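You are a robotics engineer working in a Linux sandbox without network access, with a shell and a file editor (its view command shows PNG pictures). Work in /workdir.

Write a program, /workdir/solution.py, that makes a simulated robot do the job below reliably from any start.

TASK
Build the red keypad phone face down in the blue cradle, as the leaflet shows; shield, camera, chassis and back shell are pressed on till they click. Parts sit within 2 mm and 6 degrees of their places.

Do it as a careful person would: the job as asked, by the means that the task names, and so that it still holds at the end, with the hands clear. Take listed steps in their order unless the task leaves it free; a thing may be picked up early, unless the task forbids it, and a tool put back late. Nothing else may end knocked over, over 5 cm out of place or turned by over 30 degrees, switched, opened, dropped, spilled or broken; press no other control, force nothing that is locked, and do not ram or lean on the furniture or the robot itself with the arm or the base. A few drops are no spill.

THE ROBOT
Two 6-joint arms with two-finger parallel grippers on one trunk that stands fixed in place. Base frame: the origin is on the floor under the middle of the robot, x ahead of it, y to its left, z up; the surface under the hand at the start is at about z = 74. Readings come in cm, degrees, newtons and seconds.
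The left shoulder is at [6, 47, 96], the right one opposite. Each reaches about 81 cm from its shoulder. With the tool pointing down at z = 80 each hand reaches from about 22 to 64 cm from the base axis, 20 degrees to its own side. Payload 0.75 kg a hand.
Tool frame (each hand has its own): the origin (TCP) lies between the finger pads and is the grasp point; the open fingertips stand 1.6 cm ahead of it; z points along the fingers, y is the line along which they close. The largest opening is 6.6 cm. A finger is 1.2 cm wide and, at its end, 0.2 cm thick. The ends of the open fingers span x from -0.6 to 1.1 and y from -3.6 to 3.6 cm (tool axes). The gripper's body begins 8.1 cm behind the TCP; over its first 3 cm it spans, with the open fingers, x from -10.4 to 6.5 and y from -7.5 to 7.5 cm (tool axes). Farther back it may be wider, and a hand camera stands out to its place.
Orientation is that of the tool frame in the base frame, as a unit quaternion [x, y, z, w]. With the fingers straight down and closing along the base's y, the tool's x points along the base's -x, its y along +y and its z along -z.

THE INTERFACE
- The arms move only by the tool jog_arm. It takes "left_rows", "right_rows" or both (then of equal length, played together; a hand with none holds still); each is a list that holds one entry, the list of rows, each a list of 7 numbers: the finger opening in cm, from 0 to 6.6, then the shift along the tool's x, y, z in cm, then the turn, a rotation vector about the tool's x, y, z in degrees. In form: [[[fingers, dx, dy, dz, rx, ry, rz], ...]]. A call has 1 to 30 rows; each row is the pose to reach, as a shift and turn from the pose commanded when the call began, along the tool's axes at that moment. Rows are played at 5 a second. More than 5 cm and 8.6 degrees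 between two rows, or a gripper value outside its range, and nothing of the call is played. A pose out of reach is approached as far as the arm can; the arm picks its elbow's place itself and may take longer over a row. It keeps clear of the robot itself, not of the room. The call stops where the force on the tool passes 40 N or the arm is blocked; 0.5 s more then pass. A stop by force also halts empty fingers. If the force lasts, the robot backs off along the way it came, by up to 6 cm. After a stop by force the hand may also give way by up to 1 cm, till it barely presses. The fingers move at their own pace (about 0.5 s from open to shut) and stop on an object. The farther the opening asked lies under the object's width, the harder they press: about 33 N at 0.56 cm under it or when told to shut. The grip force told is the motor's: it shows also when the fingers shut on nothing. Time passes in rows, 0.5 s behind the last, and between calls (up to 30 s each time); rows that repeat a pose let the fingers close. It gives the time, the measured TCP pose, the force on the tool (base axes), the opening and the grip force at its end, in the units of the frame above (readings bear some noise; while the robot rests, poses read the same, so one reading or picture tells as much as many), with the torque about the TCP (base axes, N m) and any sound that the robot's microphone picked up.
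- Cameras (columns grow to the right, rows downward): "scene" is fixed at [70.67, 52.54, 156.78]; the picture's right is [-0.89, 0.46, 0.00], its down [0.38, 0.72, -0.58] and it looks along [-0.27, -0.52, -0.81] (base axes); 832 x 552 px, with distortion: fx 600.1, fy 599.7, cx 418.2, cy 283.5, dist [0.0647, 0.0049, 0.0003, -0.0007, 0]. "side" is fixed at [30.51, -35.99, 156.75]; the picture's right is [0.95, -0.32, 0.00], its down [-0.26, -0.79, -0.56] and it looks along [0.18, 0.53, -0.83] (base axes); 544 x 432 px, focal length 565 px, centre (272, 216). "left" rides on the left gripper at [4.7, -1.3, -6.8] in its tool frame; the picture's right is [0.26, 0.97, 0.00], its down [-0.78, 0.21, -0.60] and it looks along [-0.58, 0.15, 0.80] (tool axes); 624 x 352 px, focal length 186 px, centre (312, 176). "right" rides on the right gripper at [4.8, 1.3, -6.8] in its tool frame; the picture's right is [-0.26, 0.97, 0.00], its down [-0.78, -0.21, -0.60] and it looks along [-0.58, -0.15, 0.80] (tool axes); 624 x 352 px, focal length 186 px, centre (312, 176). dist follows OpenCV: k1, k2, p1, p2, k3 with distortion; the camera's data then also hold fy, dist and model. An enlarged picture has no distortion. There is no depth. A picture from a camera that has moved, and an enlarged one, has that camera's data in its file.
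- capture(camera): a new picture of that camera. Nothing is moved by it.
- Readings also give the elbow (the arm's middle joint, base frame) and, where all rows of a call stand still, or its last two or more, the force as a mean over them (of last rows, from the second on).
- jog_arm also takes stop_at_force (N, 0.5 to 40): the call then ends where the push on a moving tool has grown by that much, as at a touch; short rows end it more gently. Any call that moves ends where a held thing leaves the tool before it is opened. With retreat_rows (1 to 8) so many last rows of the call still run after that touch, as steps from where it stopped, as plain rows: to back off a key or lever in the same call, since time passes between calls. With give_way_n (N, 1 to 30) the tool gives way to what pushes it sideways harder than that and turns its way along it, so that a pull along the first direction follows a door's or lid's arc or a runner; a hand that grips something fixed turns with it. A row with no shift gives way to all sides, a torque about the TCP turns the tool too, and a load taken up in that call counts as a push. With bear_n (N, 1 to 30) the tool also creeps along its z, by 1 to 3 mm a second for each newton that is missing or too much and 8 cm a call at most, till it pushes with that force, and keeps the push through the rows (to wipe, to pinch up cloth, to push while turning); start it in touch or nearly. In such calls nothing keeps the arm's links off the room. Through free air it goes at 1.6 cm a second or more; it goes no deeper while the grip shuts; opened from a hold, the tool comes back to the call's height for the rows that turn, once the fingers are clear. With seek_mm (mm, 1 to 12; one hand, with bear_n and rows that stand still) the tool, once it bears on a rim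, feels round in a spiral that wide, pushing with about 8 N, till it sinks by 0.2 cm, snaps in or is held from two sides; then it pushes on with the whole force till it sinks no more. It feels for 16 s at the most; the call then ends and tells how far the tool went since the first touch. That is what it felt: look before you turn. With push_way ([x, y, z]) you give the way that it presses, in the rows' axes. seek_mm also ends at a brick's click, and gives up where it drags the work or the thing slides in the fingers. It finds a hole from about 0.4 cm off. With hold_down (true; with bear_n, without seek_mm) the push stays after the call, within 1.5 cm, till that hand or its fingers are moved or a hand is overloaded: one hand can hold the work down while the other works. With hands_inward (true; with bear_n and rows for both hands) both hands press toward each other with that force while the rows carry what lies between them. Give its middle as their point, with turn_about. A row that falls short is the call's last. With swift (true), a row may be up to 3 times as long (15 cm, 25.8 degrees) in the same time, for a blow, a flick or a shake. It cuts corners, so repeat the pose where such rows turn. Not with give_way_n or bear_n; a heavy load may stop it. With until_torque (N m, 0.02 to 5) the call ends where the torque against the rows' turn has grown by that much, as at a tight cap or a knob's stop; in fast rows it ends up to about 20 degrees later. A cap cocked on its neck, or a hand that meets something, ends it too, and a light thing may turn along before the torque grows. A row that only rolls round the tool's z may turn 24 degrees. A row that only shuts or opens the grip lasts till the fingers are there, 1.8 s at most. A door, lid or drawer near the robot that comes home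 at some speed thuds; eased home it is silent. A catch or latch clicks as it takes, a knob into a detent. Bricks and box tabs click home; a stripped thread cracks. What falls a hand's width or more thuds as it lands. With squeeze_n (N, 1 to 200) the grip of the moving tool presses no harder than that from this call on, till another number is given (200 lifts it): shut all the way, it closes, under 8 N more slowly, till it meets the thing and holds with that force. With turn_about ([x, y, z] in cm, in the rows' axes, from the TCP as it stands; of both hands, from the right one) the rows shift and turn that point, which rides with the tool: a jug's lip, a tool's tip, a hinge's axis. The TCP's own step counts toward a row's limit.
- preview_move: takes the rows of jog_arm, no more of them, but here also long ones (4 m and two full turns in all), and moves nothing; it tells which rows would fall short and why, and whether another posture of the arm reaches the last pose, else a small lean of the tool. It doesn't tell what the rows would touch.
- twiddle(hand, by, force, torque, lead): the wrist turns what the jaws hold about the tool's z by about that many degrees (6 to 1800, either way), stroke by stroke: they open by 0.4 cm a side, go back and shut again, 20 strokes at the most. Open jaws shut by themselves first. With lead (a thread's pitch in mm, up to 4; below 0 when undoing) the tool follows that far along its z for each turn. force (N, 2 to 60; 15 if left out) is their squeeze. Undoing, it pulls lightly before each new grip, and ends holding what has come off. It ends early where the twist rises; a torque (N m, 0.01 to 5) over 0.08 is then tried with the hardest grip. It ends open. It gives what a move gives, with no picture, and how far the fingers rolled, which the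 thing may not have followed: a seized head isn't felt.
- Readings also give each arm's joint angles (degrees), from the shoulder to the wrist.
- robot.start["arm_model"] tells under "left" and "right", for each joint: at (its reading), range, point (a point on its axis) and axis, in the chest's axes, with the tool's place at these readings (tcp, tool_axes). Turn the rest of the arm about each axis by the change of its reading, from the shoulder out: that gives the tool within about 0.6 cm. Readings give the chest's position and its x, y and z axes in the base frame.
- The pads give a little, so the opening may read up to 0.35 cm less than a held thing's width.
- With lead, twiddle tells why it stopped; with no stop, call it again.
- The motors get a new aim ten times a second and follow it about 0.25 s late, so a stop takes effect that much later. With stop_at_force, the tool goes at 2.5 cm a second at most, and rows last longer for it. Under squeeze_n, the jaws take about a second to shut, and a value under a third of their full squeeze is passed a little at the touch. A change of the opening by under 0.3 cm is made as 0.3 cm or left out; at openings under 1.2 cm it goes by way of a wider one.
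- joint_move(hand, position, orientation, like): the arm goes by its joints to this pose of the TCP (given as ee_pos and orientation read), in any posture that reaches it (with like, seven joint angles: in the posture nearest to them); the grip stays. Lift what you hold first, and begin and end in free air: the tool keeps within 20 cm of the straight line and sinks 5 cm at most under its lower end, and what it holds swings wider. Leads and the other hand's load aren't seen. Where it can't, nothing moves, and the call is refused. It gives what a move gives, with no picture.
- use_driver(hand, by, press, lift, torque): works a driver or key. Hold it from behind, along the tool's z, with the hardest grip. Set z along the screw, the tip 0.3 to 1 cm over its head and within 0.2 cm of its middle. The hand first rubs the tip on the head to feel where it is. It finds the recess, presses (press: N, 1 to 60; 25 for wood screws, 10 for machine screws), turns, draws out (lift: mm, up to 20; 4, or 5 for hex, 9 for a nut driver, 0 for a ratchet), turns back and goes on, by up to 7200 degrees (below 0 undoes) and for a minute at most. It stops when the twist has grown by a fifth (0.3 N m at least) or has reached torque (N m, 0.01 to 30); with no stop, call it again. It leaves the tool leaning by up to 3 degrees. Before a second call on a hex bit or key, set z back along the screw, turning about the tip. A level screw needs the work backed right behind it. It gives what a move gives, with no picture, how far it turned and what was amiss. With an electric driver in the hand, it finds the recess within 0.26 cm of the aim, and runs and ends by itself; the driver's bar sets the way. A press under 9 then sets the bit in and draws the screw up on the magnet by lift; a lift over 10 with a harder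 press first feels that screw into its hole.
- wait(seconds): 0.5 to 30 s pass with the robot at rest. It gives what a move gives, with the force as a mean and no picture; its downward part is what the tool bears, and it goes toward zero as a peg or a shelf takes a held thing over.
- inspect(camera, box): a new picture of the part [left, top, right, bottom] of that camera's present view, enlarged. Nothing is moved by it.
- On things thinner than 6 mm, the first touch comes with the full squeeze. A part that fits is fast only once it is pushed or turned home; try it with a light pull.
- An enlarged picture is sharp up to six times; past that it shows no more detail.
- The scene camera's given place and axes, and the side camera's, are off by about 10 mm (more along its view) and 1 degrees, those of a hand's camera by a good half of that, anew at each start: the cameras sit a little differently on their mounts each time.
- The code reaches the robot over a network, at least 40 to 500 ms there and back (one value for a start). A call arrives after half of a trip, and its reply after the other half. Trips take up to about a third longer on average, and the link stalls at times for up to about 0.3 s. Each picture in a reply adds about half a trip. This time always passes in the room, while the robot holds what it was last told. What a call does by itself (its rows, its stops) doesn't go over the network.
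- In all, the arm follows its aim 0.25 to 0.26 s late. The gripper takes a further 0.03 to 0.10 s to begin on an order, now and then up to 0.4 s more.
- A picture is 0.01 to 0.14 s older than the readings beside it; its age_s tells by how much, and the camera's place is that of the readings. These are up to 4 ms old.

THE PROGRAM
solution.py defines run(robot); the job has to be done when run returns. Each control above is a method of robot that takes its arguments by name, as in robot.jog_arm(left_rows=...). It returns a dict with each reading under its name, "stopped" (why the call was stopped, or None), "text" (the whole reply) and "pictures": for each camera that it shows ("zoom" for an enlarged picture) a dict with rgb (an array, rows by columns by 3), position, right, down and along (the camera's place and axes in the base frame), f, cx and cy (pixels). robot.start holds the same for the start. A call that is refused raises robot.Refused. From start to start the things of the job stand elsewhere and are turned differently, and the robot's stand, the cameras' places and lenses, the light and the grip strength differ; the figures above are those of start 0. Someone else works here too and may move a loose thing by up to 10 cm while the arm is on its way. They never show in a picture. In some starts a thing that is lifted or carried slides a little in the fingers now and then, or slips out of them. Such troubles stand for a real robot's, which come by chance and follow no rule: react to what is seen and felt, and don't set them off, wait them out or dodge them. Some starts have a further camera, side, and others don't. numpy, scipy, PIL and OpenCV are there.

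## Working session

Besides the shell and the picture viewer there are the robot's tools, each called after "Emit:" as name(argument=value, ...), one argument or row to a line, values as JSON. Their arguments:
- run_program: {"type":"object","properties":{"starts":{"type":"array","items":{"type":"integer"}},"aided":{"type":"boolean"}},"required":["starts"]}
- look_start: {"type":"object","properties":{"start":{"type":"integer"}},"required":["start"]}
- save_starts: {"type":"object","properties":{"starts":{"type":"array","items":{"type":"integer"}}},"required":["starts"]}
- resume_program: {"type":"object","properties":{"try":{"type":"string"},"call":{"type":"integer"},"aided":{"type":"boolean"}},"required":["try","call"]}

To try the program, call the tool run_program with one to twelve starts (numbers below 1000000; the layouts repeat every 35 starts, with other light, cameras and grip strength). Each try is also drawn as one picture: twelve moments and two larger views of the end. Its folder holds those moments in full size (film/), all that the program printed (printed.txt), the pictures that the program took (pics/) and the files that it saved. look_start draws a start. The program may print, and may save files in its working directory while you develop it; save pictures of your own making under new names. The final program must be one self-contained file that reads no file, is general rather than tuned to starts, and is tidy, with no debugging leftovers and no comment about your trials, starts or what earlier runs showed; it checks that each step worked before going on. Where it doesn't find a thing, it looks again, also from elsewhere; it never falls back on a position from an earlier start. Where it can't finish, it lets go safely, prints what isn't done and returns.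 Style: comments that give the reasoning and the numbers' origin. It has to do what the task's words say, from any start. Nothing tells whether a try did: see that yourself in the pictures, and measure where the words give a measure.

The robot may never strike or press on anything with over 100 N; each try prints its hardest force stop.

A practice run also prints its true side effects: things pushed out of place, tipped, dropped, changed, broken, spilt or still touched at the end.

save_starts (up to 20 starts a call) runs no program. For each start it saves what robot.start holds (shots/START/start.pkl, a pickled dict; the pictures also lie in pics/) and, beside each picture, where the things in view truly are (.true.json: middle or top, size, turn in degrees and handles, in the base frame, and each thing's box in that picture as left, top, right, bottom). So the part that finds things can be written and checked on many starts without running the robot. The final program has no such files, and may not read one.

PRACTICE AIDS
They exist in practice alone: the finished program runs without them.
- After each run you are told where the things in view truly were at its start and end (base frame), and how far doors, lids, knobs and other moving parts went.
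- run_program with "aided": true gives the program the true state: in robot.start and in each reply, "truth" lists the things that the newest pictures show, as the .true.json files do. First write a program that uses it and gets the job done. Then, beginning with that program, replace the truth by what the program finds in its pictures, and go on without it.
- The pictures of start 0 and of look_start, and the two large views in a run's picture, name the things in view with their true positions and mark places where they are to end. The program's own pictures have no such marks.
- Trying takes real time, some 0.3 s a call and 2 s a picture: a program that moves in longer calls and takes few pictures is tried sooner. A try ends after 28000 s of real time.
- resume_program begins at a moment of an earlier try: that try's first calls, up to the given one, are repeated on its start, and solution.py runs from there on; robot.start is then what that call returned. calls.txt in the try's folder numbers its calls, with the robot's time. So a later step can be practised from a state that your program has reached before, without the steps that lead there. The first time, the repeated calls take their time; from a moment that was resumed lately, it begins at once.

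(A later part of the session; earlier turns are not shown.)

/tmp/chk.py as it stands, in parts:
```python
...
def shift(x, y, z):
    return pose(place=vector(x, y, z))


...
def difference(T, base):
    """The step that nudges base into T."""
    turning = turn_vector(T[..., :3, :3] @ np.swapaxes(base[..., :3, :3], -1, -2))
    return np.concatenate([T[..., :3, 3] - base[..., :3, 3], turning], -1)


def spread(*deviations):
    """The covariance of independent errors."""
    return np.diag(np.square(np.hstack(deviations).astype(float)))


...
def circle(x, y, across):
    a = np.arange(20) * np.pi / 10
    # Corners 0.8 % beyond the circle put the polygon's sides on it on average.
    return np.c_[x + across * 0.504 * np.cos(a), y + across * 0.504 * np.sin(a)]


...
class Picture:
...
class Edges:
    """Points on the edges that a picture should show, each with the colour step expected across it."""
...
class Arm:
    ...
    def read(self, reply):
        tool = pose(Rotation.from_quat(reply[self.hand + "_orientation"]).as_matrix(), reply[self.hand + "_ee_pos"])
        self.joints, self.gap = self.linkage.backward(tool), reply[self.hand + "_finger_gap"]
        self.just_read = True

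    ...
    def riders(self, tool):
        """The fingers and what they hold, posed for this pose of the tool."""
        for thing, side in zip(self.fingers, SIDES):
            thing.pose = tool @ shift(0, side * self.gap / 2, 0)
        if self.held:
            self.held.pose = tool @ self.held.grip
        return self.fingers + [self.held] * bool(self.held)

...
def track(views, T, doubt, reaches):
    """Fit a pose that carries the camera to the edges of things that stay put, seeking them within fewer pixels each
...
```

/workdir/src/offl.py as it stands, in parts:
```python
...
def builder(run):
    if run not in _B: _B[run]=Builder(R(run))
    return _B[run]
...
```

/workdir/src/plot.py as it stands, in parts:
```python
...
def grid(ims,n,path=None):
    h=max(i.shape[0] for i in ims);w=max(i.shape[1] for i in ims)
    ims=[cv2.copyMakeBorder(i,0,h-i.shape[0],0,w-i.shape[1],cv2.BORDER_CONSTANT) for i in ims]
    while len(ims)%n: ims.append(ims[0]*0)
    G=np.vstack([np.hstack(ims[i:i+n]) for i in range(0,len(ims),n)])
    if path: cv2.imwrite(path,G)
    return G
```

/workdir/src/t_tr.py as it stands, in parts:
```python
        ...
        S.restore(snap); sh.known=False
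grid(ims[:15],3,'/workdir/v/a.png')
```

```bash
cd /workdir && sed -n 1,427p src/f_scene.py
```

```text
from e_space import *

# ---------------------------------------------------------------- the scene


def misfit(seen, expected, slack):
    """How badly seen tones fit the expected ones, up to 4 (a different thing). Shade can darken anything."""
    off = seen - expected
    bright = off[..., 0] / np.where(off[..., 0] < 0, slack[..., 0] + 0.15, 0.7 * slack[..., 0])
    # Glare and the camera's tone curve change the strength of a tint more than its hue.
    power = expected[..., 1] ** 2 + expected[..., 2] ** 2
    paler = (off[..., 1] * expected[..., 1] + off[..., 2] * expected[..., 2]) ** 2 / (power + 1.2)
    return np.minimum(0.5 * bright ** 2 + 0.5 * (off[..., 1] ** 2 + off[..., 2] ** 2 - paler) / slack[..., 1] ** 2, 4)


def weigh(offsets, matches, expected, deviation):
    """Blend the candidates of each edge near its expected offset: the offset, and how sure it is."""
    weights = matches * np.exp(-0.5 * ((offsets - expected[:, None]) / np.reshape(deviation, (-1, 1))) ** 2)
    total = weights.sum(1)
    return (weights * offsets).sum(1) / np.maximum(total, 1e-9), total / (total + 0.15)


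def track(views, T, doubt, reaches):
    """Fit a pose that carries the camera to the edges of things that stay put, seeking them within fewer pixels each
    round. views(T) lists the Edges to be expected. Gives the share of them found, the pose and its covariance."""
    start, prior = T, np.linalg.inv(doubt)
    for reach in reaches:
        batches = [(-edges.leverage(T[:3, 3]), *edges.search(reach), edges.weight) for edges in views(T)]
        slopes, offsets, matches, trust = map(np.concatenate, zip(*batches))
        # Where several edges compete, a point would only hold the fit back.
        clear = trust * (matches[:, 0] / (matches.sum(1) + 1e-9)) ** 2
        step = np.zeros(6)
        for width in np.geomspace(0.7 * reach, max(0.9, reach / 5), 8):
            targets, sure = weigh(offsets, matches, slopes @ step, width)
            weighted = slopes.T * (sure * clear / (3 * width ** 2))
            covariance = np.linalg.inv(prior + weighted @ slopes)
            step = covariance @ (weighted @ targets - prior @ difference(T, start))
        T = nudged(T, step)
    return np.sum(sure * trust) / (trust.sum() + 20), T, covariance


def on_bench(points):
    return (points[..., 0] > -24) & (points[..., 0] < 15.5) & (np.abs(points[..., 1]) < 31.5)


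def in_cradle(points):
    """Whether a point, or any of several, is over the phone's bed."""
    return bool(np.any((np.abs(points[..., 0]) < 7.5) & (np.abs(points[..., 1]) < 3.5)))


class Backdrop:
    """What a picture should show of the known things, set against what it does show."""

    STEP = 4

    def __init__(self, picture, camera, things, cast):
        self.picture, self.camera = picture, camera
        shape = picture.size[::-1] // self.STEP
        rays = picture.rays(lattice(*map(np.arange, shape))[:, ::-1] * self.STEP + (self.STEP - 1) / 2)
        hits = Hits(things, camera, rays)
        downward = np.maximum(-rays @ camera[2, :3], 1e-3)
        depth = np.minimum(hits.depth, camera[2, 3] / downward)
        # The fingers are bulkier than their model toward their roots.
        fingers = (hits.paint == PAINT_NAMES.index("finger")).reshape(shape).astype(np.uint8)
        roots = cv2.dilate(fingers * (depth.reshape(shape) < 5), np.ones((11, 11), np.uint8))
        clear = (fingers | roots).ravel() == 0
        usable = clear & on_bench(carry(camera, rays * depth[:, None]))
        coarse = tones(cv2.resize(picture.soft, shape[::-1], interpolation=cv2.INTER_AREA)).reshape(-1, 3)
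        # Exposure and colour cast are the common offset of all tones. An enlargement shows too little to tell it.
        self.cast = np.median((coarse - hits.tones)[usable], 0) if picture.whole and usable.any() else cast
        self.seen = tones(picture.soft) - np.float32(self.cast)
        layers = hits.tones, PAINT_SLACK[hits.paint], np.where(clear, depth, 0), usable, hits.thing > 0
        self.expected, slack, self.depth, self.valid, self.on_part = (
            layer.reshape(*shape, *layer.shape[1:]).repeat(self.STEP, 0).repeat(self.STEP, 1).astype(np.float32)
            for layer in layers)
        # The model's edges may lie a few pixels off, so the best of the nearby tones counts.
        moves = [(0, 0), (0, 3), (0, -3), (3, 0), (-3, 0)]
        misfits = [misfit(self.seen, *(np.roll(a, move, (0, 1)) for a in (self.expected, slack))) for move in moves]
        self.strange = np.min(misfits, 0)
        # Parts bear print and small fittings that their models leave out, so a mismatch on them says less.
        self.layers = np.dstack([self.seen, self.strange * (1 - 0.45 * self.on_part)])

    def _lookup(self, image, pixels):
        pixels = pixels.astype(np.float32)
        return cv2.remap(image, pixels[..., 0], pixels[..., 1], cv2.INTER_LINEAR)

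    def point(self, pixels):
        return carry(self.camera, self.picture.rays(pixels) * self.depth[pixels[:, 1], pixels[:, 0], None])

    def clashes(self, part):
        """For each pixel: how badly what is seen there, and what is expected there, fit the part's main colours."""
        shares = np.bincount(part.paints, part.areas * (1 + 2 * (part.normals[:, 2] > 0.9)))
        paints = np.flatnonzero(shares > 0.05 * shares.sum())
        return [np.min([misfit(image, PAINT_TONES[k], PAINT_SLACK[k]) for k in paints], 0)
                for image in (self.seen, self.expected)]

    def spots(self, part):
        """Places where something of the part's colours and size lies that the model doesn't explain, best first."""
        seen, behind = self.clashes(part)
        gain = np.maximum(self.strange - seen, 0) * self.valid * (1 - 0.7 * self.on_part)
        gain += (behind < 1) * self.stray_lines[1]
        across = np.sqrt(part.size[0] * part.size[1]) * self.picture.f / np.percentile(self.depth[self.valid > 0], 30)
        response = cv2.GaussianBlur(gain, (0, 0), 0.35 * across) - cv2.GaussianBlur(gain, (0, 0), 0.9 * across)
        highest = cv2.dilate(response, np.ones((int(across) + 1,) * 2, np.uint8))
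        rows, columns = np.nonzero((response == highest) & (response > 0.1) & (self.valid > 0))
        points = self.point(np.c_[columns, rows])
        return points[np.argsort(-response[rows, columns] / (1 + length(points - part.centre()) / 25))]

    def support(self, part, poses):
        """For poses of a part: how much better the picture is explained with it there, per area of the part."""
        views = inverse(self.camera) @ poses
        points = carry(views, part.points)
        normals = part.normals @ np.swapaxes(views[..., :3, :3], -1, -2)
        pixels = self.picture.pixels(points)
        found = self._lookup(self.layers, pixels)
        shown = self._lookup(self.depth, pixels) > points[..., 2] - 0.4
        expected = shaded(np.broadcast_to(part.paints, shown.shape), poses[..., 2, :3] @ part.normals.T)
        gain = found[..., 3] - misfit(found[..., :3], expected, PAINT_SLACK[part.paints])
        # The share of the picture that each point stands for, scaled to the distance of the first pose.
        scale = points[0, :, 2].mean() ** 2 / np.maximum(points[..., 2], 5) ** 3
        areas = part.areas * np.maximum(-np.sum(normals * points, -1), 0) * scale
        return np.sum(gain * areas * shown, -1) / part.area

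    @cached_property
    def stray_lines(self):
        """The edges on the bench that the known things don't explain, smeared so that a search can home in on them.
        There are two layers: lines, and how far they run all ways, unlike those along a shadow."""
        seen, expected = lines(self.seen, 0.5, 0.035), lines(self.expected, 2.5, 0.008)
        seen *= np.clip(1 - 1.5 * (expected * seen.conj()).real / (np.abs(seen) + 1e-6), 0, 1)
        seen *= self.valid > self.on_part
        smear = 6 * cv2.GaussianBlur(np.dstack([seen.real, seen.imag, np.abs(seen)]), (0, 0), 8)
        return smear[..., :2].copy(), smear[..., 2] - length(smear[..., :2])

    def traced(self, part, poses):
        """For poses of a part: the share of its outline that lies on stray lines. Lines that all run one way,
        as along a shadow, count for nothing."""
        pixels = self.picture.pixels(carry(inverse(self.camera) @ poses, np.vstack(part.rims)))
        rims = (pixels @ [1, 1j]).reshape(len(poses), 2, -1)
        steps = (np.roll(rims, 1, -1) - rims).reshape(len(poses), -1)
        across = -np.exp(2j * np.angle(steps))
        hits = np.clip((self._lookup(self.stray_lines[0], pixels) @ [1, 1j] / across).real, 0, 1) * np.abs(steps)
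        return (hits.sum(1) - np.abs(np.sum(hits * across, 1))) / np.abs(steps).sum(1)

    def outlined(self, part, relief):
        """Like resting, for a part that has the colour of what it lies on and shows mainly by its outline."""
        pixels = np.argwhere((np.max(self.clashes(part), 0) < 1) & (self.valid > self.on_part))[:, ::-1]
        if len(pixels) < 0.02 * self.valid.size:
            return []
        spots = self.point(DICE.choice(pixels, 8000))
        poses = pose(place=spots) @ spin(2, DICE.uniform(0, 360, len(spots)))
        # Weighted so that, as with support, a right pose scores 1 to 2 and a wrong one less.
        return self.resting(part, spots[self.traced(part, poses).argmax()], relief,
                            lambda *lying: 3 * self.traced(*lying) + 0.5 * self.support(*lying) - 0.6)

    def resting(self, part, spot, relief, support=None):
        """The likeliest ways for the part to lie near a spot, as (support, pose, whether it lies flat on a face)."""
        def judge(poses, flat):
            poses, margin, ledge = relief.rest(part, poses, 0.03 if flat else 0.1)
            # A part stays only where its middle is over the points that it touches, and leans only on a ledge.
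            unlikely = 2 * np.clip(-0.1 - margin, 0, 0.5) + 0.7 * ((ledge < 0.1) & (not flat))
            return (support or self.support)(part, np.vstack([anchor[None], poses]))[1:] - unlikely, poses

        reach, centred = 0.12 * part.size[0] + 0.08, shift(*-part.middle)
        middle = spot + unit(self.camera[:3, 3] - spot) * part.size[2]
        anchor, count = pose(place=middle) @ centred, 400
        slopes = DICE.uniform(10, 70, 2 * count) * min(1, 3 / part.size[0])
        askew = spin(0, slopes) @ spin(2, DICE.uniform(0, 360, 2 * count))
        kinds = [(np.eye(4), True, 0), (spin(0, 180), True, 0.25 if part.small else 0.6), (askew, False, 0.15)]
        if part.small:
            kinds.append((spin(0, 90) @ spin(2, 90 * DICE.integers(4, size=count)), True, 0.15))
        found = []
        for attitude, flat, oddness in kinds:
            draws = max(count, np.size(attitude) // 16)
            places = pose(place=middle + DICE.normal(0, reach, (draws, 3)))
            seeds = places @ spin(2, DICE.uniform(0, 360, draws)) @ attitude @ centred
            if not flat:
                # A part that leans a little looks much like one of the flat poses found so far; large ones always do.
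                steps = DICE.normal(0, 1, (2, count, 6)) * [min(reach, 0.4), min(reach, 0.4), 0, 10, 10, 6]
                near = [nudged(T, some, carry(T, part.middle)) for (_, T, _), some in zip(found, steps)]
                seeds = np.vstack(near + [seeds] * bool(part.small))
            values, seeds = judge(seeds, flat)
            for _ in range(2):
                seed = seeds[values.argmax()]
                doubt = spread(reach / 2, reach / 2, 0, [0 if flat else min(10, 25 / part.size[0])] * 2, 10)
                about = carry(seed, part.middle)
                step, value = climb(lambda steps: judge(nudged(seed, steps, about), flat)[0],
                                    np.zeros(6), doubt, 6, 120)
                found.append((value - oddness, judge(nudged(seed, step[None], about), flat)[1][0], flat))
                values[length(difference(seeds, seed)[:, 3:]) < 60] = -9
        return sorted(found, key=lambda entry: -entry[0])


class Scene:
    """Where the parts are, kept up to date from the hand cameras."""

    # Between two looks a part near the hand may have been nudged; this also lets the nearest view outweigh older ones.
    DRIFT = spread(0.03, 0.03, 0.005, 0.1, 0.1, 0.4)
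    LYING = spread(0.1, 0.1, 0.015, 0.3, 0.3, 3)
    LOOSE = spread(0.1, 0.1, 0.1, 5, 5, 5)

    def __init__(self):
        self.bench, self.parts = kit()
        self.shares, self.evidence, self.agreement = {}, {}, 0

    def things(self, *but):
        return [self.bench] + [part for part in self.parts if part.known and part.grip is None and part not in but]

    def assume_seated(self, part):
        part.pose, part.known, part.spread = part.twin(part.goal(), part.pose), True, self.LYING / 4

    def snapshot(self):
        return self.shares, self.evidence, [(part.pose, part.grip, part.spread) for part in self.parts]

    def restore(self, snapshot):
        self.shares, self.evidence, states = snapshot
        for part, state in zip(self.parts, states):
            part.pose, part.grip, part.spread = state

    def backdrop(self, arm, picture, tool, *but):
        riders = [thing for thing in arm.riders(tool) if thing not in but]
        backdrop = Backdrop(picture, tool @ arm.mount, self.things(*but) + riders, arm.cast)
        arm.cast = backdrop.cast
        return backdrop

    def align(self, arm, picture, doubt, tries):
        """The tool's rough pose and its covariance, from the best of fits that start within the doubt about it."""
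        things, reach = self.things(), np.sqrt(np.diag(doubt)[:3].max()) * picture.f / 8

        def views(tool):
            return [Edges(picture, tool @ arm.mount, things + arm.riders(tool), range(len(things)))]

        starts = DICE.multivariate_normal(np.zeros(6), 0.6 * doubt, tries) * (np.arange(tries) > 0)[:, None]
        reaches = [pixels for pixels in (30, 22, 15, 10, 6, 3) if pixels < 4 * reach + 7]
        fits = [track(views, start, doubt, reaches) for start in nudged(arm.tool, starts)]
        _, tool, covariance = max(fits, key=lambda fit: fit[0])
        return tool, 4 * covariance

    def fit(self, arm, pictures, tool, doubt):
        """Fit the tool's pose and the parts' poses to the edges in pictures from one place; the first is a whole view.
        Notes for each thing in view what share of its edges was found, and returns the tool's pose."""
        things = self.things() + arm.riders(tool)
        used = [k for k, thing in enumerate(things) if thing not in arm.fingers]
        # What lies under a cover that has clicked shows too little of itself to be followed.
        free = [thing for thing in things if isinstance(thing, Part)]
        free = free[max((k for k, part in enumerate(free) if part.fitted and part.clicks and part.covers), default=0):]
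        column = {thing: slice(7 * k + 6, 7 * k + 12) for k, thing in enumerate(free)}
        covariance = np.zeros((7 * len(free) + 6,) * 2)
        covariance[:6, :6] = doubt
        for part in free:
            # Little shows of what lies under a held cover, and the cover's own edges must not draw it along.
            near = length(part.centre() - tool[:3, 3]) < 6 + part.size[0] / 2
            near &= part is arm.held or not (arm.held and arm.held.covers)
            covariance[column[part], column[part]] = part.spread + self.DRIFT * (1 if near else 0.05)
            # Blur and shade change a part's seeming size by some 0.2 mm, which must not be taken for distance.
            covariance[column[part].stop, column[part].stop] = (0.025 / part.size[:2].mean()) ** 2
        prior, gone = np.linalg.inv(covariance), np.zeros(len(covariance))
        # The arm creeps a little between the pictures.
        creeps = [inverse(arm.tool) @ arm.tool_at(picture.joints) for picture in pictures]
        for count in (1, len(pictures), len(pictures)):
            batches = []
            for picture, creep in zip(pictures[:count], creeps):
                arm.riders(tool @ creep)
                edges = Edges(picture, tool @ creep @ arm.mount, things, used)
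                slopes = np.zeros((len(edges.thing), len(prior)))
                slopes[:, :6] = -edges.leverage(tool[:3, 3])
                for part in free:
                    own = edges.thing == things.index(part)
                    slopes[own, column[part]] = edges.leverage(part.pose[:3, 3])[own]
                    slopes[own, column[part].stop] = np.sum(edges.gain[own] * (edges.world[own] - part.centre()), 1)
                    slopes[own, :6] *= part is not arm.held
                deviation = np.clip(np.sqrt(np.sum(slopes @ covariance * slopes, 1)), 1.2, 9)
                offsets, matches = edges.search(int(2.5 * deviation.max(initial=1)))
                batches.append((slopes, offsets, matches, deviation, edges.weight, edges.thing))
            slopes, offsets, matches, deviation, trust, owner = map(np.concatenate, zip(*batches))
            step = np.zeros(len(prior))
            for narrowing in np.linspace(1, 0, 6):
                width = deviation ** narrowing
                targets, sure = weigh(offsets, matches, slopes @ step, width)
                # Neighbouring points share their errors, so each counts as a third.
                weighted = slopes.T * (sure * trust / (3 * width ** 2))
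                covariance = np.linalg.inv(prior + weighted @ slopes)
                step = covariance @ (weighted @ targets - prior @ gone)
            gone += step
            gone[12::7] = 0
            arm.riders(tool)
            for part in free:
                part.pose = nudged(part.pose, step[column[part]])
            if arm.held:
                arm.held.grip = inverse(tool) @ arm.held.pose
            tool = nudged(tool, step[:6])
            posterior, covariance = covariance, 4 * covariance
        arm.riders(tool)
        for part in free:
            part.spread = posterior[column[part], column[part]]
        totals, hits = (np.bincount(owner, weights, len(things)) for weights in (trust, trust * sure))
        self.shares = {thing: hit / total for thing, hit, total in zip(things, hits, totals) if total > 8}
        self.evidence = dict(zip(things, hits - 0.7 * (totals - hits)))
        still = [thing is not arm.held for thing in things]
        self.agreement = hits @ still / (totals @ still + 10)
        return tool

    def look(self, arm, point=None, across=None):
        """Take the whole view and, if wanted, an enlargement at a point of the scene; update the arm and the parts."""
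        pictures = [arm.picture()]
        if point is not None:
            pictures.append(arm.picture(carry(inverse(arm.tool), point), across))
        before, doubt = self.snapshot(), arm.tool_spread()
        # A right fit finds 0.5 to 0.9 of the expected edges. One at the low end stands only after a wider search,
        # and a poor one only if even that search comes back to where the joints say the tool is.
        for wider, tries, enough in ((0, 1 + int(5 * np.sqrt(doubt[0, 0])), 0.55), (1, 20, 0.45)):
            widened = doubt + wider * spread(np.ones(3), np.full(3, 2))
            tool = self.fit(arm, pictures, *self.align(arm, pictures[0], widened, tries))
            off = difference(tool, arm.tool)
            if self.agreement > (0.25 if wider and length(off[:3]) < 0.2 and length(off[3:]) < 0.6 else enough):
                arm.learn(tool)
                return pictures
            self.restore(before)
        return None

    def refind(self, arm, part, pictures):
        """Search close by for a part that has settled, or slid in the fingers, farther than its edges can be followed.
        The result stands only if clearly more of the part's edges are found with it."""
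        tool, before, share, evidence = arm.tool, self.snapshot(), self.shares.get(part, 0), self.evidence[part]
        backdrop, about = self.backdrop(arm, pictures[-1], tool, part), part.centre()
        doubt = np.r_[np.full(3, 0.2), np.full(3, min(12, 25 / part.size[0]))]
        if part is arm.held:
            about, doubt = carry(tool, TIP), np.array([0.25, 0.02, 0.25, 1, 12, 1])
        axes = np.kron(np.eye(2), tool[:3, :3] if part is arm.held else np.eye(3))

        def merit(steps):
            poses = np.vstack([part.pose[None], nudged(part.pose, steps @ axes.T, about)])
            return backdrop.support(part, poses)[1:] - 0.03 * length(steps / doubt) ** 2

        part.pose = nudged(part.pose, axes @ climb(merit, np.zeros(6), spread(doubt), 9)[0], about)
        if part is arm.held:
            part.grip = inverse(tool) @ part.pose
        part.spread = self.LOOSE / 2
        self.fit(arm, pictures, tool, arm.tool_spread())
        if self.shares.get(part, 0) < share + 0.08 or self.evidence[part] < evidence:
            self.restore(before)

    def settle(self, arm, part, pictures, level, floating=False):
        """Try whether a part lies as level and as high as another pose. The dark gaps and shadows round a small part
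        can make it seem larger, and so nearer and askew; the plain reading stands unless the pictures deny it."""
        before, share = self.snapshot(), self.shares.get(part, 0)
        eye, seen = carry(inverse(level) @ arm.tool, arm.mount[:3, 3]), inverse(level) @ part.pose
        top = carry(seen, part.high * UP)
        top = eye + (top - eye) * (part.high[2] - eye[2]) / (top[2] - eye[2])
        part.pose, part.spread = level @ shift(top[0], top[1], 0) @ spin(2, heading(seen)), self.LYING
        self.fit(arm, pictures, arm.tool, arm.tool_spread())
        if self.shares.get(part, 0) < (0.5 if floating else max(share - (0.02 if part.covers else 0.08), 0.45)):
            self.restore(before)

    def orient(self, arm, part, pictures, like):
        """Once a part's outline is placed, its small marks tell its ends and its faces apart. If they don't, or if
        it has been fitted, it is taken to be turned as in another pose, or else upright."""
        turns = spin(2, np.arange(0, 360, 90 if np.ptp(part.size[:2]) < 0.25 * part.size[0] else 180))
        turns = turns if part.covers else np.vstack([turns, spin(0, 180) @ turns])
        ways = part.pose @ pose(place=part.middle) @ turns @ pose(place=-part.middle)
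        merits = self.backdrop(arm, pictures[-1], arm.tool, part).support(part, ways)
        alike = np.sum(ways[:, :3, :3] * like[:3, :3], (1, 2))
        # It takes a lot to turn a flat part over.
        habit = 0.025 * alike + part.fitted * (alike > 2.9) + (0.03 if part.small else 0.15) * ways[:, 2, 2]
        best = np.argmax(merits + habit)
        part.pose = part.twin(ways[best], like)
        if best:
            part.spread = part.spread + self.LYING
            self.fit(arm, pictures, arm.tool, arm.tool_spread())

    def review(self, arm, part, pictures, like=None):
        """Weigh the readings of a lying part that its edges alone leave open."""
        self.orient(arm, part, pictures, part.pose if like is None else like)
        if length(part.pose[:3, 3] - part.goal()[:3, 3]) < 0.6 and tilt(part.pose) < 30:
            before = self.snapshot()
            self.settle(arm, part, pictures, part.goal())
            # A large part that is beside its place rests on the rim or the pins, not on the floor.
            if not (part.small or part.seated(0.3, 5)):
                self.restore(before)
        elif part.small and tilt(part.pose) < 20:
            level = pose(place=part.pose[:3, 3]) @ spin(2, heading(part.pose))
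            relief = Relief(self.things(part), -0.05)
            (rests, level), (_, margin), _ = relief.rest(part, np.array([part.pose, level]), 0.03)
            if margin > 0 and (tilt(part.pose) > 1 or abs((part.pose - level)[2, 3]) > 0.03):
                self.settle(arm, part, pictures, level, (part.pose - rests)[2, 3] > 0.1)

    def guesses(self, backdrop, part, spot, relief):
        """Yields the poses worth a close check for a part near a spot, as (pose, whether it lies flat), best first."""
        found = backdrop.resting(part, spot, relief)[:1]
        if found[0][0] > 0.3 and not part.small:
            # The spot may have been anywhere on a large part.
            found += backdrop.resting(part, carry(found[0][1], part.middle), relief)[:1]
        faint = part.small and found[0][0] < 2
        if in_cradle(spot):
            # The relief knows no holes and no sloping rims, and the crowded phone lends a part much less support.
            # Glare can take all of it, but a large part's edges still tell.
            own = np.array([part.pose, part.twin(part.goal(), part.pose)])
            found += zip(backdrop.support(part, own) + part.covers, own, (False, True))
        found = [entry for entry in found if entry[0] > (0.12 if in_cradle(entry[1][:3, 3]) else 0.8)]
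        yield from (entry[1:] for entry in sorted(found, key=lambda entry: -entry[0])[:1 + 2 * in_cradle(spot)])
        if faint:
            yield from (entry[1:] for entry in backdrop.outlined(part, relief)[:1] if entry[0] > 0.8)

    def find(self, arm, part, whole):
        """Search a whole view for a part that is not where it was thought to be, and check each candidate closely."""
        before, part.known, tool = part.pose, False, arm.tool_at(whole.joints)
        relief, spots = Relief(self.things(), -0.05), list(self.backdrop(arm, whole, tool).spots(part)[:3])
        if in_cradle(part.centre()) and whole.inside(whole.pixels(carry(inverse(tool @ arm.mount), part.centre())), 40):
            spots.insert(0, part.centre())
        for spot in spots:
            pictures = [whole, arm.picture(carry(inverse(arm.tool), spot), 2 + 1.3 * part.size[0])]
            for guess, flat in self.guesses(self.backdrop(arm, pictures[1], arm.tool), part, spot, relief):
                state = self.snapshot()
                part.pose, part.known = guess, True
                for _ in range(2):
                    part.spread = self.LYING if flat else self.LOOSE
                    self.fit(arm, pictures, arm.tool, arm.tool_spread())
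                if self.shares.get(part, 0) < 0.6 and not flat:
                    self.refind(arm, part, pictures)
                self.review(arm, part, pictures, before)
                # Glare beside the phone's edges can pass for half of a small part, so a stray one must show better.
                if self.shares.get(part, 0) > (0.57 if part.small and length(part.offset()[:2]) > 0.6 else 0.5):
                    return True
                self.restore(state)
                part.known = False
        return False
```

```bash
cd /workdir && cat src/offl.py; sed -n 1,140p src/d_arm.py; grep -n "mount" runs/054_start22801/log.txt runs/054_start19992/log.txt; grep -n "mount" src/dev.py
```

```text
# offline helpers: rebuild a Builder from a saved look
import sys,glob,pickle,os; sys.path.insert(0,'/workdir/src')
import dev
from h_job import *
class R:
    Refused=Exception
    def __init__(s,run): s.start=pickle.load(open(f'/workdir/runs/{run}/start.pkl','rb'))
_B={}
def builder(run):
    if run not in _B: _B[run]=Builder(R(run))
    return _B[run]
def at_state(run,n):
    B=builder(run); dev.restore(B,pickle.load(open(f'/workdir/runs/{run}/state_{n}.pkl','rb'))); return B
def at_look(run,n):
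    f=n if isinstance(n,str) else glob.glob(f'/workdir/runs/{run}/look/{n:03}*.pkl')[0]
    d=pickle.load(open(f,'rb')); B=builder(run); dev.restore(B,d['state'])
    return B,next(a for a in B.arms if a.hand==d['hand']),[dev.unpack(p) for p in d['pics']],d
def part(B,n): return next(p for p in B.scene.parts if p.name==n)
from a_geometry import *
from c_vision import *

# --------------------------------------------------------------------- arm

MOVING = [0, 1, 3, 4, 5, 6]  # the third of the seven joints is locked
# Friction: a joint stands still while its command minus its angle lies in a band, but for a slow creep toward the
# band's middle. Middle and half width in degrees, and the share crept in one call; fitted to small moves in free air.
BAND_MIDDLE = np.array([0.0, -1.48, -0.43, 0.05, -0.02, 0.05])
BAND_HALF = np.array([0.2, 1.22, 0.52, 0.13, 0.25, 0.23])
CREEP = np.array([0.11, 0.03, 0.15, 0.02, 0.08, 0.05])
# The robot plays each pose with a random error: so many degrees in each joint, and so many cm along the arm.
JITTER, REACH_JITTER = np.array([0.06, 0.17, 0.1, 0.12, 0.13, 0.17]), 0.06
STIFFNESS = np.array([1.5, 5.0, 6.5, 0.5, 2.5, 0.25])  # N m a degree, from pressing on the table
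OPEN = 6.6
TIP = np.array([0.3, 0.0, 1.6])  # between the fingertips, in the tool's frame


class Linkage:
    """Kinematics of one arm in the base frame: waist, shoulder, elbow and a three-axis wrist."""

    def __init__(self, start, hand):
        model = start["arm_model"][hand]
        points = np.array(model["point"])
        self.shoulder = points[1] + start["chest position"]
        upper = points[3] - points[1]
        self.upper, self.fore, self.hand = map(length, (upper, points[5] - points[3], model["tcp"] - points[5]))
        # The upper arm is cranked: it leans forward by this much at a reading of zero.
        forward = np.cross(model["axis"][1], UP)
        self.crank = np.degrees(np.arctan2(upper @ forward, upper[2])) - model["at"][1]
        mirror = np.sign(model["axis"][0][2])
        self.signs = np.array([mirror, 1, 1, mirror, 1, mirror])
        self.limits = np.array(model["range"])[MOVING]
        self.farthest = self.limits[1, 1] - 0.3  # the shoulder's forward limit is what ends the reach

    def forward(self, joints):
        a = np.moveaxis(joints * self.signs, -1, 0)
        return (pose(place=self.shoulder) @ spin(2, a[0]) @ spin(1, a[1] + self.crank) @ shift(0, 0, self.upper)
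                @ spin(1, a[2] - self.crank) @ shift(0, 0, self.fore)
                @ spin(2, a[3]) @ spin(1, a[4]) @ shift(0, 0, self.hand) @ spin(2, a[5]))

    def backward(self, T):
        """Joint angles with the elbow up and the wrist bent down; a pose out of reach gives a straight arm."""
        wrist = T[..., :3, 3] - self.hand * T[..., :3, 2] - self.shoulder
        waist = np.degrees(np.arctan2(wrist[..., 1], wrist[..., 0]))
        cosine = (length(wrist) ** 2 - self.upper ** 2 - self.fore ** 2) / (2 * self.upper * self.fore)
        bend = np.arccos(np.clip(cosine, -1, 1))
        dip = np.arctan2(self.fore * np.sin(bend), self.upper + self.fore * np.cos(bend))
        lean = angle(wrist, UP) - np.degrees(dip)
        bend = np.degrees(bend)
        M = inverse(spin(2, waist) @ spin(1, lean + bend)) @ T
        wrist_angles = np.degrees([np.arctan2(M[..., 1, 2], M[..., 0, 2]), np.arccos(np.clip(M[..., 2, 2], -1, 1)),
                                   np.arctan2(M[..., 2, 1], -M[..., 2, 0])])
        return np.stack([waist, lean - self.crank, bend + self.crank, *wrist_angles], -1) * self.signs

    def room(self, joints):
        """Degrees left before a joint's limit, a nearly straight elbow or a nearly straight wrist."""
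        to_limit = np.minimum(joints - self.limits[:, 0], self.limits[:, 1] - joints).min(-1)
        return np.minimum(to_limit, np.minimum((joints[..., 2] - self.crank - 18) / 2, joints[..., 4] - 15))


class Arm:
    """One arm: where its tool truly is in the scene, learnt from its camera, and how to bring it somewhere."""

    # Errors to be learnt: the scene's pose in the base frame, joint zeros, sag of the joints under their load,
    # and a fixed error of the tool's frame. Their usual sizes come from fits to many views.
    DOUBT = np.r_[10, 10, 1, 0.7, 0.7, 8, np.full(6, 3.0), np.full(3, 0.7), np.full(3, 0.1), np.full(3, 0.4)]
    UNEXPLAINED = np.r_[np.full(3, 0.03), np.full(3, 0.08)]

    def __init__(self, robot, hand):
        self.robot, self.hand, self.linkage = robot, hand, Linkage(robot.start, hand)
        self.side = np.sign(self.linkage.shoulder[1])
        self.snaps, self.held, self.other = 0, None, None
        self.read(robot.start)
        self.command, self.opening = self.linkage.forward(self.joints), OPEN
        self.read_mount = inverse(self.command) @ Picture(robot.start["pictures"][hand]).read_pose
        self.mount, self.calibrated, self.cast = self.read_mount, False, np.zeros(3)
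        self.band_offset, self.jitter, self.adrift = np.zeros(6), np.zeros(6), False
        self.base, self.errors, self.error_spread = np.eye(4), np.zeros(len(self.DOUBT)), spread(self.DOUBT)
        self.fixes, self.leftover = [], np.zeros(6)
        self.fingers = [Thing("finger", finger(side)) for side in SIDES]

    # ---- where the tool is

    def read(self, reply):
        tool = pose(Rotation.from_quat(reply[self.hand + "_orientation"]).as_matrix(), reply[self.hand + "_ee_pos"])
        self.joints, self.gap = self.linkage.backward(tool), reply[self.hand + "_finger_gap"]
        self.just_read = True

    def _sagged(self, joints, errors):
        """True joint angles: the zeros are off, and shoulder, elbow and wrist yield with their level lever."""
        linkage, true = self.linkage, joints + errors[..., 6:12]
        upper, fore = sine(joints[..., 1] + linkage.crank), sine(joints[..., 1] + joints[..., 2])
        hand = sine(joints[..., 1] + joints[..., 2] + joints[..., 4] * np.cos(np.radians(joints[..., 3])))
        true[..., [1, 2, 4]] += errors[..., 12:15] * vector(upper + fore + 0.3 * hand, fore + 0.3 * hand, hand)
        return true

    def _ends(self, errors):
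        return inverse(nudged(self.base, errors[..., :6])), nudged(np.eye(4), errors[..., 15:])

    def _model(self, joints, errors):
        before, after = self._ends(errors)
        return before @ self.linkage.forward(self._sagged(joints, errors)) @ after

    def _sensitivity(self, joints):
        """The modelled tool poses and their derivatives by the errors."""
        count = len(self.errors)
        tools = self._model(joints[..., None, :], self.errors + 1e-3 * np.eye(count + 1, count, -1))
        return tools[..., 0, :, :], np.swapaxes(difference(tools[..., 1:, :, :], tools[..., :1, :, :]), -1, -2) / 1e-3

    def _nearness(self, joints):
        """What the model left unexplained at the last fix still holds close to that posture."""
        return np.exp(-length(joints - self.fixes[-1][0]) / 25) if self.fixes else np.zeros(np.shape(joints)[:-1])

    def tool_at(self, joints):
        return nudged(self._model(joints, self.errors), self._nearness(joints)[..., None] * self.leftover)

    def joints_for(self, tools):
        before, after = self._ends(self.errors)
        true = self.linkage.backward(inverse(before) @ tools @ inverse(after))
        leftover = self._nearness(true - self.errors[6:12])[..., None] * self.leftover
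        true = self.linkage.backward(inverse(before) @ nudged(tools, -leftover) @ inverse(after))
        joints = true
        for _ in range(3):
            joints = joints + true - self._sagged(joints, self.errors)
        return joints

    def room(self, tools):
        """Degrees that the joints have to spare at these tool poses; negative where they are out of reach."""
        joints = self.joints_for(tools)
        true_bend = self._sagged(joints, self.errors)[..., 2] - self.linkage.crank
        return np.minimum(self.linkage.room(joints), (true_bend - 18) / 2)

    @property
    def tool(self):
        return self.tool_at(self.joints)

    def tool_spread(self):
        slopes = self._sensitivity(self.joints)[1]
        return slopes @ self.error_spread @ slopes.T + spread(self.UNEXPLAINED * (2.5 - self._nearness(self.joints)))
runs/054_start22801/log.txt:7:[15 15]  mount True [ 0.26 -0.66 -0.04 -0.3   0.   -0.42]
runs/054_start22801/log.txt:69:[56 68]  mount True [ 0.13  0.17  0.34  0.41 -0.05  0.34]
runs/054_start19992/log.txt:7:[15 16]  mount True [ 0.46 -0.18 -0.22 -0.48  0.07  0.42]
runs/054_start19992/log.txt:73:[57 77]  mount True [-0.12 -0.08 -1.22  0.28 -0.48  0.52]
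40:    E=Edges(pic,tool@arm.mount,things,range(len(things)),spacing=5); im=(255*(pic.rgb[...,::-1]/255.)**0.7).astype(np.uint8).copy()
76:    wrap(h_job,'calibrate_mount',None,lambda c,r,arm: log('mount',r,difference(arm.mount,arm.read_mount)))
```

```bash
cd /workdir && sed -n 140,340p src/d_arm.py; cat runs/054_start21398/pics/007_right.json runs/054_start21398/pics/008_zoom.json; head -20 runs/054_start21398/calls.txt; grep -h "mount" runs/*/log.txt | awk '{print $4}' | sort | uniq -c
```

```text
        return slopes @ self.error_spread @ slopes.T + spread(self.UNEXPLAINED * (2.5 - self._nearness(self.joints)))

    def learn(self, tool):
        """Note where the tool was seen to be, and fit the errors to all such fixes."""
        # Fixes from nearly the same posture share their error, so the newest stands for them all.
        self.fixes = [fix for fix in self.fixes if length(fix[0] - self.joints) > 6] + [(self.joints, tool)]
        joints, seen = map(np.array, zip(*self.fixes))
        for _ in range(3):
            tools, slopes = self._sensitivity(joints)
            misses = difference(seen, tools) / self.UNEXPLAINED
            weights = 1 / np.sqrt(1 + np.mean(misses ** 2, 1) / 100)[:, None]
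            rows = (slopes * (weights / self.UNEXPLAINED)[..., None]).reshape(-1, len(self.errors))
            self.error_spread = np.linalg.inv(rows.T @ rows + spread(1 / self.DOUBT))
            pull = rows.T @ (misses * weights).ravel() - self.errors / self.DOUBT ** 2
            self.errors = self.errors + self.error_spread @ pull
        self.leftover = difference(tool, self._model(self.joints, self.errors))

    # ---- pictures

    def picture(self, point=None, across=None):
        """A new picture: the whole view, or an enlargement that is so many cm high at a point of the tool's frame."""
        if point is None:
            shot = self.robot.capture(camera=self.hand)["pictures"][self.hand]
        else:
            whole = Picture(self.robot.start["pictures"][self.hand])
            seen = carry(inverse(self.mount), point)
            half = whole.size / 2 * np.clip(across * whole.f / seen[2] / whole.size[1], 1 / 6, 1)
            middle = np.clip(whole.pixels(seen), half, whole.size - half)
            box = np.rint(np.r_[middle - half, middle + half]).astype(int).tolist()
            shot = self.robot.inspect(camera=self.hand, box=box)["pictures"]["zoom"]
        picture = Picture(shot, point is None)
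        # A picture's place tells how the arm has crept since the last move. It disagrees with the move's own reading
        # by up to 1 mm, depending on the posture, so the two are tied together anew after each move.
        if self.just_read:
            change = difference(inverse(self.linkage.forward(self.joints)) @ picture.read_pose, self.read_mount)
            self.read_mount = nudged(self.read_mount, (1 - 0.6 * self._nearness(self.joints)) * change)
            self.just_read = False
        picture.joints = self.joints = self.linkage.backward(picture.read_pose @ inverse(self.read_mount))
        return picture

    def riders(self, tool):
        """The fingers and what they hold, posed for this pose of the tool."""
        for thing, side in zip(self.fingers, SIDES):
            thing.pose = tool @ shift(0, side * self.gap / 2, 0)
        if self.held:
            self.held.pose = tool @ self.held.grip
        return self.fingers + [self.held] * bool(self.held)

    # ---- moving

    def release(self):
        """Note that the held part has left the fingers."""
        self.riders(self.tool)
        self.held.grip, self.held.known, self.held = None, False, None

    def heed(self, reply):
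        """Take in the reply to a move. Raises Stopped if the robot has cut the move short."""
        self.read(reply)
        # A push fit snaps as it goes home and pops if it comes out again.
        sounds = reply["text"].partition("heard:")[2].partition("\n")[0]
        self.snaps += sounds.count("snap") - sounds.count("pop")
        short = "out of reach" in reply["text"]
        self.adrift |= short
        # After a stop the robot commands both arms to about where they are; only a move by the joints makes it certain.
        for arm in (self, self.other) if reply["stopped"] else ():
            arm.read(reply)
            arm.command, arm.adrift = arm.linkage.forward(arm.joints + arm.band(arm.joints)[0]), True
        if self.held and (self.gap < 0.1 or "left the tool" in reply["text"]):
            self.release()
            raise Stopped
        if reply["stopped"] or short:
            raise Stopped

    def jog(self, commands, **options):
        """Play poses of the base frame as rows, with more between them where a step would be too long."""
        while len(commands):
            batch = [self.command]
            while len(commands) and len(batch) <= 30:
                step = difference(commands[0], batch[-1])
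                pieces = int(max(length(step[:3]) / 4.5, length(step[3:]) / 8)) + 1
                batch.append(nudged(batch[-1], step / pieces))
                commands = commands[1:] if pieces == 1 else commands
            rows = difference(inverse(self.command) @ np.array(batch[1:]), np.eye(4))
            self.command = batch[-1]
            rows = [[self.opening, *row] for row in rows.tolist()]
            self.heed(self.robot.jog_arm(**{self.hand + "_rows": [rows]}, **options))

    def jump(self, tool):
        """A move by the joints, in free air, to a pose of the base frame."""
        with suppress(self.robot.Refused):
            reply = self.robot.joint_move(hand=self.hand, position=tool[:3, 3].tolist(),
                                          orientation=Rotation.from_matrix(tool[:3, :3]).as_quat().tolist(),
                                          like=np.insert(self.linkage.backward(tool), 2, 0).tolist())
            self.command, self.adrift = tool, False
            self.heed(reply)

    def grip(self, opening, seconds=0.5, **options):
        """Work the fingers, with a fine move that keeps their tips in place and down, then rest till they are there."""
        self.opening = float(np.clip(opening, 0, OPEN))
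        self.edge(carry(self.tool, TIP) - 0.04 * UP, True, **options)
        self.heed(self.robot.wait(seconds=seconds))

    def band(self, joints):
        """Middles and half widths of the friction bands. The shoulder's sinks and widens as the arm reaches out."""
        lever = sine(joints[..., 1] + self.linkage.crank) + sine(joints[..., 1] + joints[..., 2])
        load = (lever - 1.6)[..., None] * np.eye(6)[1]
        return BAND_MIDDLE + self.band_offset - 0.9 * load, BAND_HALF + 0.5 * load

    def follow(self, path, pace):
        """Go through joint angles, at pace cm a row. Each command leads by the band, so all joints set off together."""
        path = np.vstack([self.joints, path])
        steps = np.abs(difference(self.linkage.forward(path[1:]), self.linkage.forward(path[:-1])))
        cost = np.r_[0, np.cumsum(np.maximum(length(steps[:, :3]) / pace, length(steps[:, 3:]) / 6) + 1e-6)]
        # The first rows take up the bands, and the last ones slow down.
        marks = np.r_[0, 0, np.arange(0.4, cost[-1] - 0.5), max(cost[-1] - 0.25, cost[-1] * 0.7), cost[-1]]
        rows = np.array([np.interp(marks, cost, joint) for joint in path.T]).T
        ways = np.diff(rows[1:], axis=0)
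        leads = np.clip(ways[np.clip(np.arange(len(rows)) - 2, 0, None)] / 0.03, -1, 1)
        middles, halves = self.band(rows)
        commands = rows + middles + leads * halves
        commands[0] = (commands[1] + self.linkage.backward(self.command)) / 2
        self.jog(self.linkage.forward(commands))
        self.jitter = np.zeros(6)

    def straight(self, tool, pace=0.8):
        """A straight move of the tool to a pose of the scene."""
        start = self.tool
        self.follow(self.joints_for(nudged(start, np.outer(np.linspace(0.1, 1, 10), difference(tool, start)))), pace)

    def edge(self, goal, touching=False, upright=0.6, **options):
        """A fine move that brings the fingertips to a point; upright is the weight of a miss in height. The command is
        only shifted, since the robot plays turns with an error of about 0.3 degrees. The shift allows for the joints
        that will stick, and keeps the shoulder's command off its limit."""
        before, commanded = self.joints, self.linkage.backward(self.command)
        probes = 0.01 * np.eye(6)
        tools = self.tool_at(np.vstack([before, before + probes]))
        here = carry(tools, TIP)
        point_slopes, turn_slopes = (here[1:] - here[0]) / 0.01, difference(tools[1:], tools[0])[:, 3:] / 0.01
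        command_slopes = (self.linkage.backward(nudged(self.command, probes[:3])) - commanded) / 0.01
        middle, half = self.band(before)
        wrist = carry(self.command, [0, 0, -self.linkage.hand])
        along = REACH_JITTER * unit(wrist - self.linkage.shoulder) @ command_slopes
        draws = DICE.normal(size=(20, 1, 7)) @ np.vstack([np.diag(JITTER), along])
        draws = np.vstack([draws, -draws])

        def slack(shifts):
            """Each joint's command, counted from the middle of its band. A small shift keeps most of the last error."""
            kept = 0.8 * np.exp(-length(shifts) / 1.5)[..., None] * self.jitter
            return commanded + shifts @ command_slopes - middle - before + kept

        def motion(slacks):
            return slacks - np.clip(slacks, -half, half) * (1 - CREEP)

        def merit(shifts):
            moved = motion(slack(shifts) + draws)
            miss = (here[0] + moved @ point_slopes - goal) * [1, 1, upright]
            beyond = np.maximum(commanded[1] + shifts @ command_slopes[:, 1] - self.linkage.farthest, 0)
            badness = np.mean(length(miss) ** 2 + (0.04 * length(moved @ turn_slopes)) ** 2, 0)
            return -badness - (0.01 * length(shifts)) ** 2 - beyond ** 2

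        way = self.base[:3, :3] @ (goal - here[0])
        step = max((climb(merit, way, spread([size] * 3), 9) for size in (0.2, 0.8)), key=lambda found: found[1])[0]
        # A row that stands still makes the wrist wander, by 1 mm at the tips.
        step, pieces = unit(step) * max(length(step), 0.04), int(length(step) / 0.25) + 1
        self.jog(nudged(self.command, np.outer(np.arange(1, pieces + 1) / pieces, np.r_[step, 0, 0, 0])), **options)
        if not touching:
            # How each joint has moved tells the error that it was played with; a little of that error is lasting.
            usual, grid = np.hypot(JITTER, along), np.linspace(-4, 4, 41)[:, None]
            guesses = slack(step) + grid * usual
            misses = (motion(guesses) + before - self.joints) / (0.06 + 0.15 * usual)
            odds = np.exp(-0.5 * grid ** 2) * (np.exp(-0.5 * misses ** 2) + 1e-9)
            told = self.linkage.backward(self.command) - middle - before
            error = np.sum(odds * guesses, 0) / odds.sum(0) - told
            self.jitter, self.band_offset = 0.9 * error, 0.98 * self.band_offset - 0.1 * error

    def bear_down(self, point, forces, snaps):
        """Press with a point of the tool's frame that rests on something, harder and harder till so many snaps are
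        heard or the point slides off. Each joint's command leads by its own share of the load: a command that is
        merely lowered would also push sideways, with some two thirds of the force."""
        heights = carry(self.linkage.forward(self.joints + 0.01 * np.eye(7, 6, -1)), point)[:, 2]
        per_newton = np.degrees(heights[0] - heights[1:]) / STIFFNESS
        rest, spot, wanted, last = self.linkage.backward(self.command), carry(self.tool, point), self.snaps + snaps, 0
        for force in np.minimum(forces, (self.linkage.farthest - rest[1]) / per_newton[1]):
            ramp = np.r_[np.linspace(last, force, 6)[1:], force, force]
            self.jog(self.linkage.forward(rest + np.outer(ramp, per_newton)))
            last = force
            if self.snaps >= wanted or length((carry(self.tool, point) - spot)[:2]) > 0.3:
                break
        self.jog(self.linkage.forward(rest + np.outer(np.linspace(last, 0, 5)[1:], per_newton)))
{"position": [32.9, -13.5, 110.72], "right": [-0.2097, -0.9684, -0.1357], "down": [-0.9778, 0.2067, 0.0353], "along": [-0.0061, 0.14, -0.9901], "f": 186.1, "cx": 312.0, "cy": 176.0, "age_s": 0.1}{"position": [32.9, -13.5, 110.71], "right": [-0.2097, -0.9684, -0.1354], "down": [-0.9778, 0.2067, 0.0353], "along": [-0.0062, 0.1398, -0.9902], "f": 1110.2, "cx": 329.9, "cy": 304.3, "age_s": 0.091}1 1.9 s joint_move
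2 3.9 s joint_move
3 6.4 s joint_move
4 7.8 s jog_arm
5 9.6 s wait
6 9.8 s capture
7 10.2 s inspect
8 11.5 s jog_arm
9 13.3 s wait
10 13.5 s capture
11 13.9 s inspect
12 15.5 s jog_arm
13 17.3 s wait
14 17.5 s capture
15 17.9 s inspect
16 19.5 s joint_move
17 20.7 s jog_arm
18 22.5 s wait
19 22.7 s capture
20 23.1 s inspect
      1 0.7
      1 0.72
      7 0.73
      1 0.74
      4 0.75
      4 0.76
      4 0.77
      4 0.78
      5 0.79
      6 0.8
      1 0.81
     11 0.82
     29 0.83
     24 0.84
      1 0.85
      6 False
     80 True
```

```bash
cd /workdir && grep -l "mount False" runs/*/log.txt; cat > /tmp/cal.py <<'EOF'
from offl import *
import json,re
from plot import grid
def shot(run,n):
    f=glob.glob(f'/workdir/runs/{run}/pics/{n:03}_*.png')[0]
    d=json.load(open(f[:-4]+'.json')); d={k:(np.array(v) if isinstance(v,list) else v) for k,v in d.items()}
    d['rgb']=cv2.imread(f)[...,::-1].copy(); return Picture(d,'zoom' not in f)
def load(run,ns,gaps): return [(gaps[i//2],shot(run,n)) for i,n in enumerate(ns)]
def views(arm,some):
    def edges(mount):
        for arm.gap, picture in some:
            yield Edges(picture, mount, arm.riders(np.eye(4)), [0, 1], 4)
    return edges
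def draw(arm,shots,mount):
    ims=[]
    for E,(g,p) in zip(views(arm,shots)(mount),shots):
        im=(255*(p.rgb[...,::-1]/255.)**0.5).astype(np.uint8).copy()
        for q in E.pixel: cv2.circle(im,tuple(int(round(v)) for v in q),1,(0,255,0),-1)
        ims.append(cv2.resize(im,(468,264),interpolation=cv2.INTER_AREA))
    grid(ims,3,'/workdir/v/a.png')
EOF
./py - <<'EOF'
exec(open('/tmp/cal.py').read())
run='054_start21398'; B=builder(run); arm=B.arms[1]
shots=load(run,[7,8,12,13,17,18],[1.49,3.98,6.6])
stated=arm.read_mount; doubt=spread(np.full(3, 0.7), np.full(3, 0.5))
np.set_printoptions(precision=2,suppress=True)
best=None
for z in [0,-.8,.8,-1.8,1.8]:
    s,m,_=track(views(arm,shots[::2]),stated@shift(0,0,z),doubt,(24,10,4))
    s2,m2,_=track(views(arm,shots),m,doubt,(8,3))
    print(z,round(s,2),difference(m,stated),round(s2,2),difference(m2,stated))
    if best is None or s>best[0]: best=(s,m2)
draw(arm,shots,best[1])
EOF
```

```text
runs/044_start140/log.txt
runs/054_start21398/log.txt
0 0.21 [-0.98 -0.27  3.07 -0.51 -0.37 -0.79] 0.19 [-0.94 -0.34  3.17 -0.23 -1.09 -1.26]
-0.8 0.24 [-0.76  0.1   2.46 -0.31 -0.26 -0.29] 0.16 [-0.77  0.08  2.55 -0.12 -0.62 -0.35]
0.8 0.45 [-1.31 -0.1   1.21 -0.31 -1.36 -0.05] 0.41 [-1.42 -0.15  0.93 -0.96 -0.35  0.12]
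-1.8 0.17 [-0.61  0.17  2.22 -0.03 -0.21 -0.72] 0.16 [-0.62  0.05  2.47 -0.06 -1.21 -1.27]
1.8 0.45 [-1.3  -0.1   1.23 -0.33 -1.37 -0.05] 0.41 [-1.41 -0.15  0.94 -0.97 -0.44  0.11]
```

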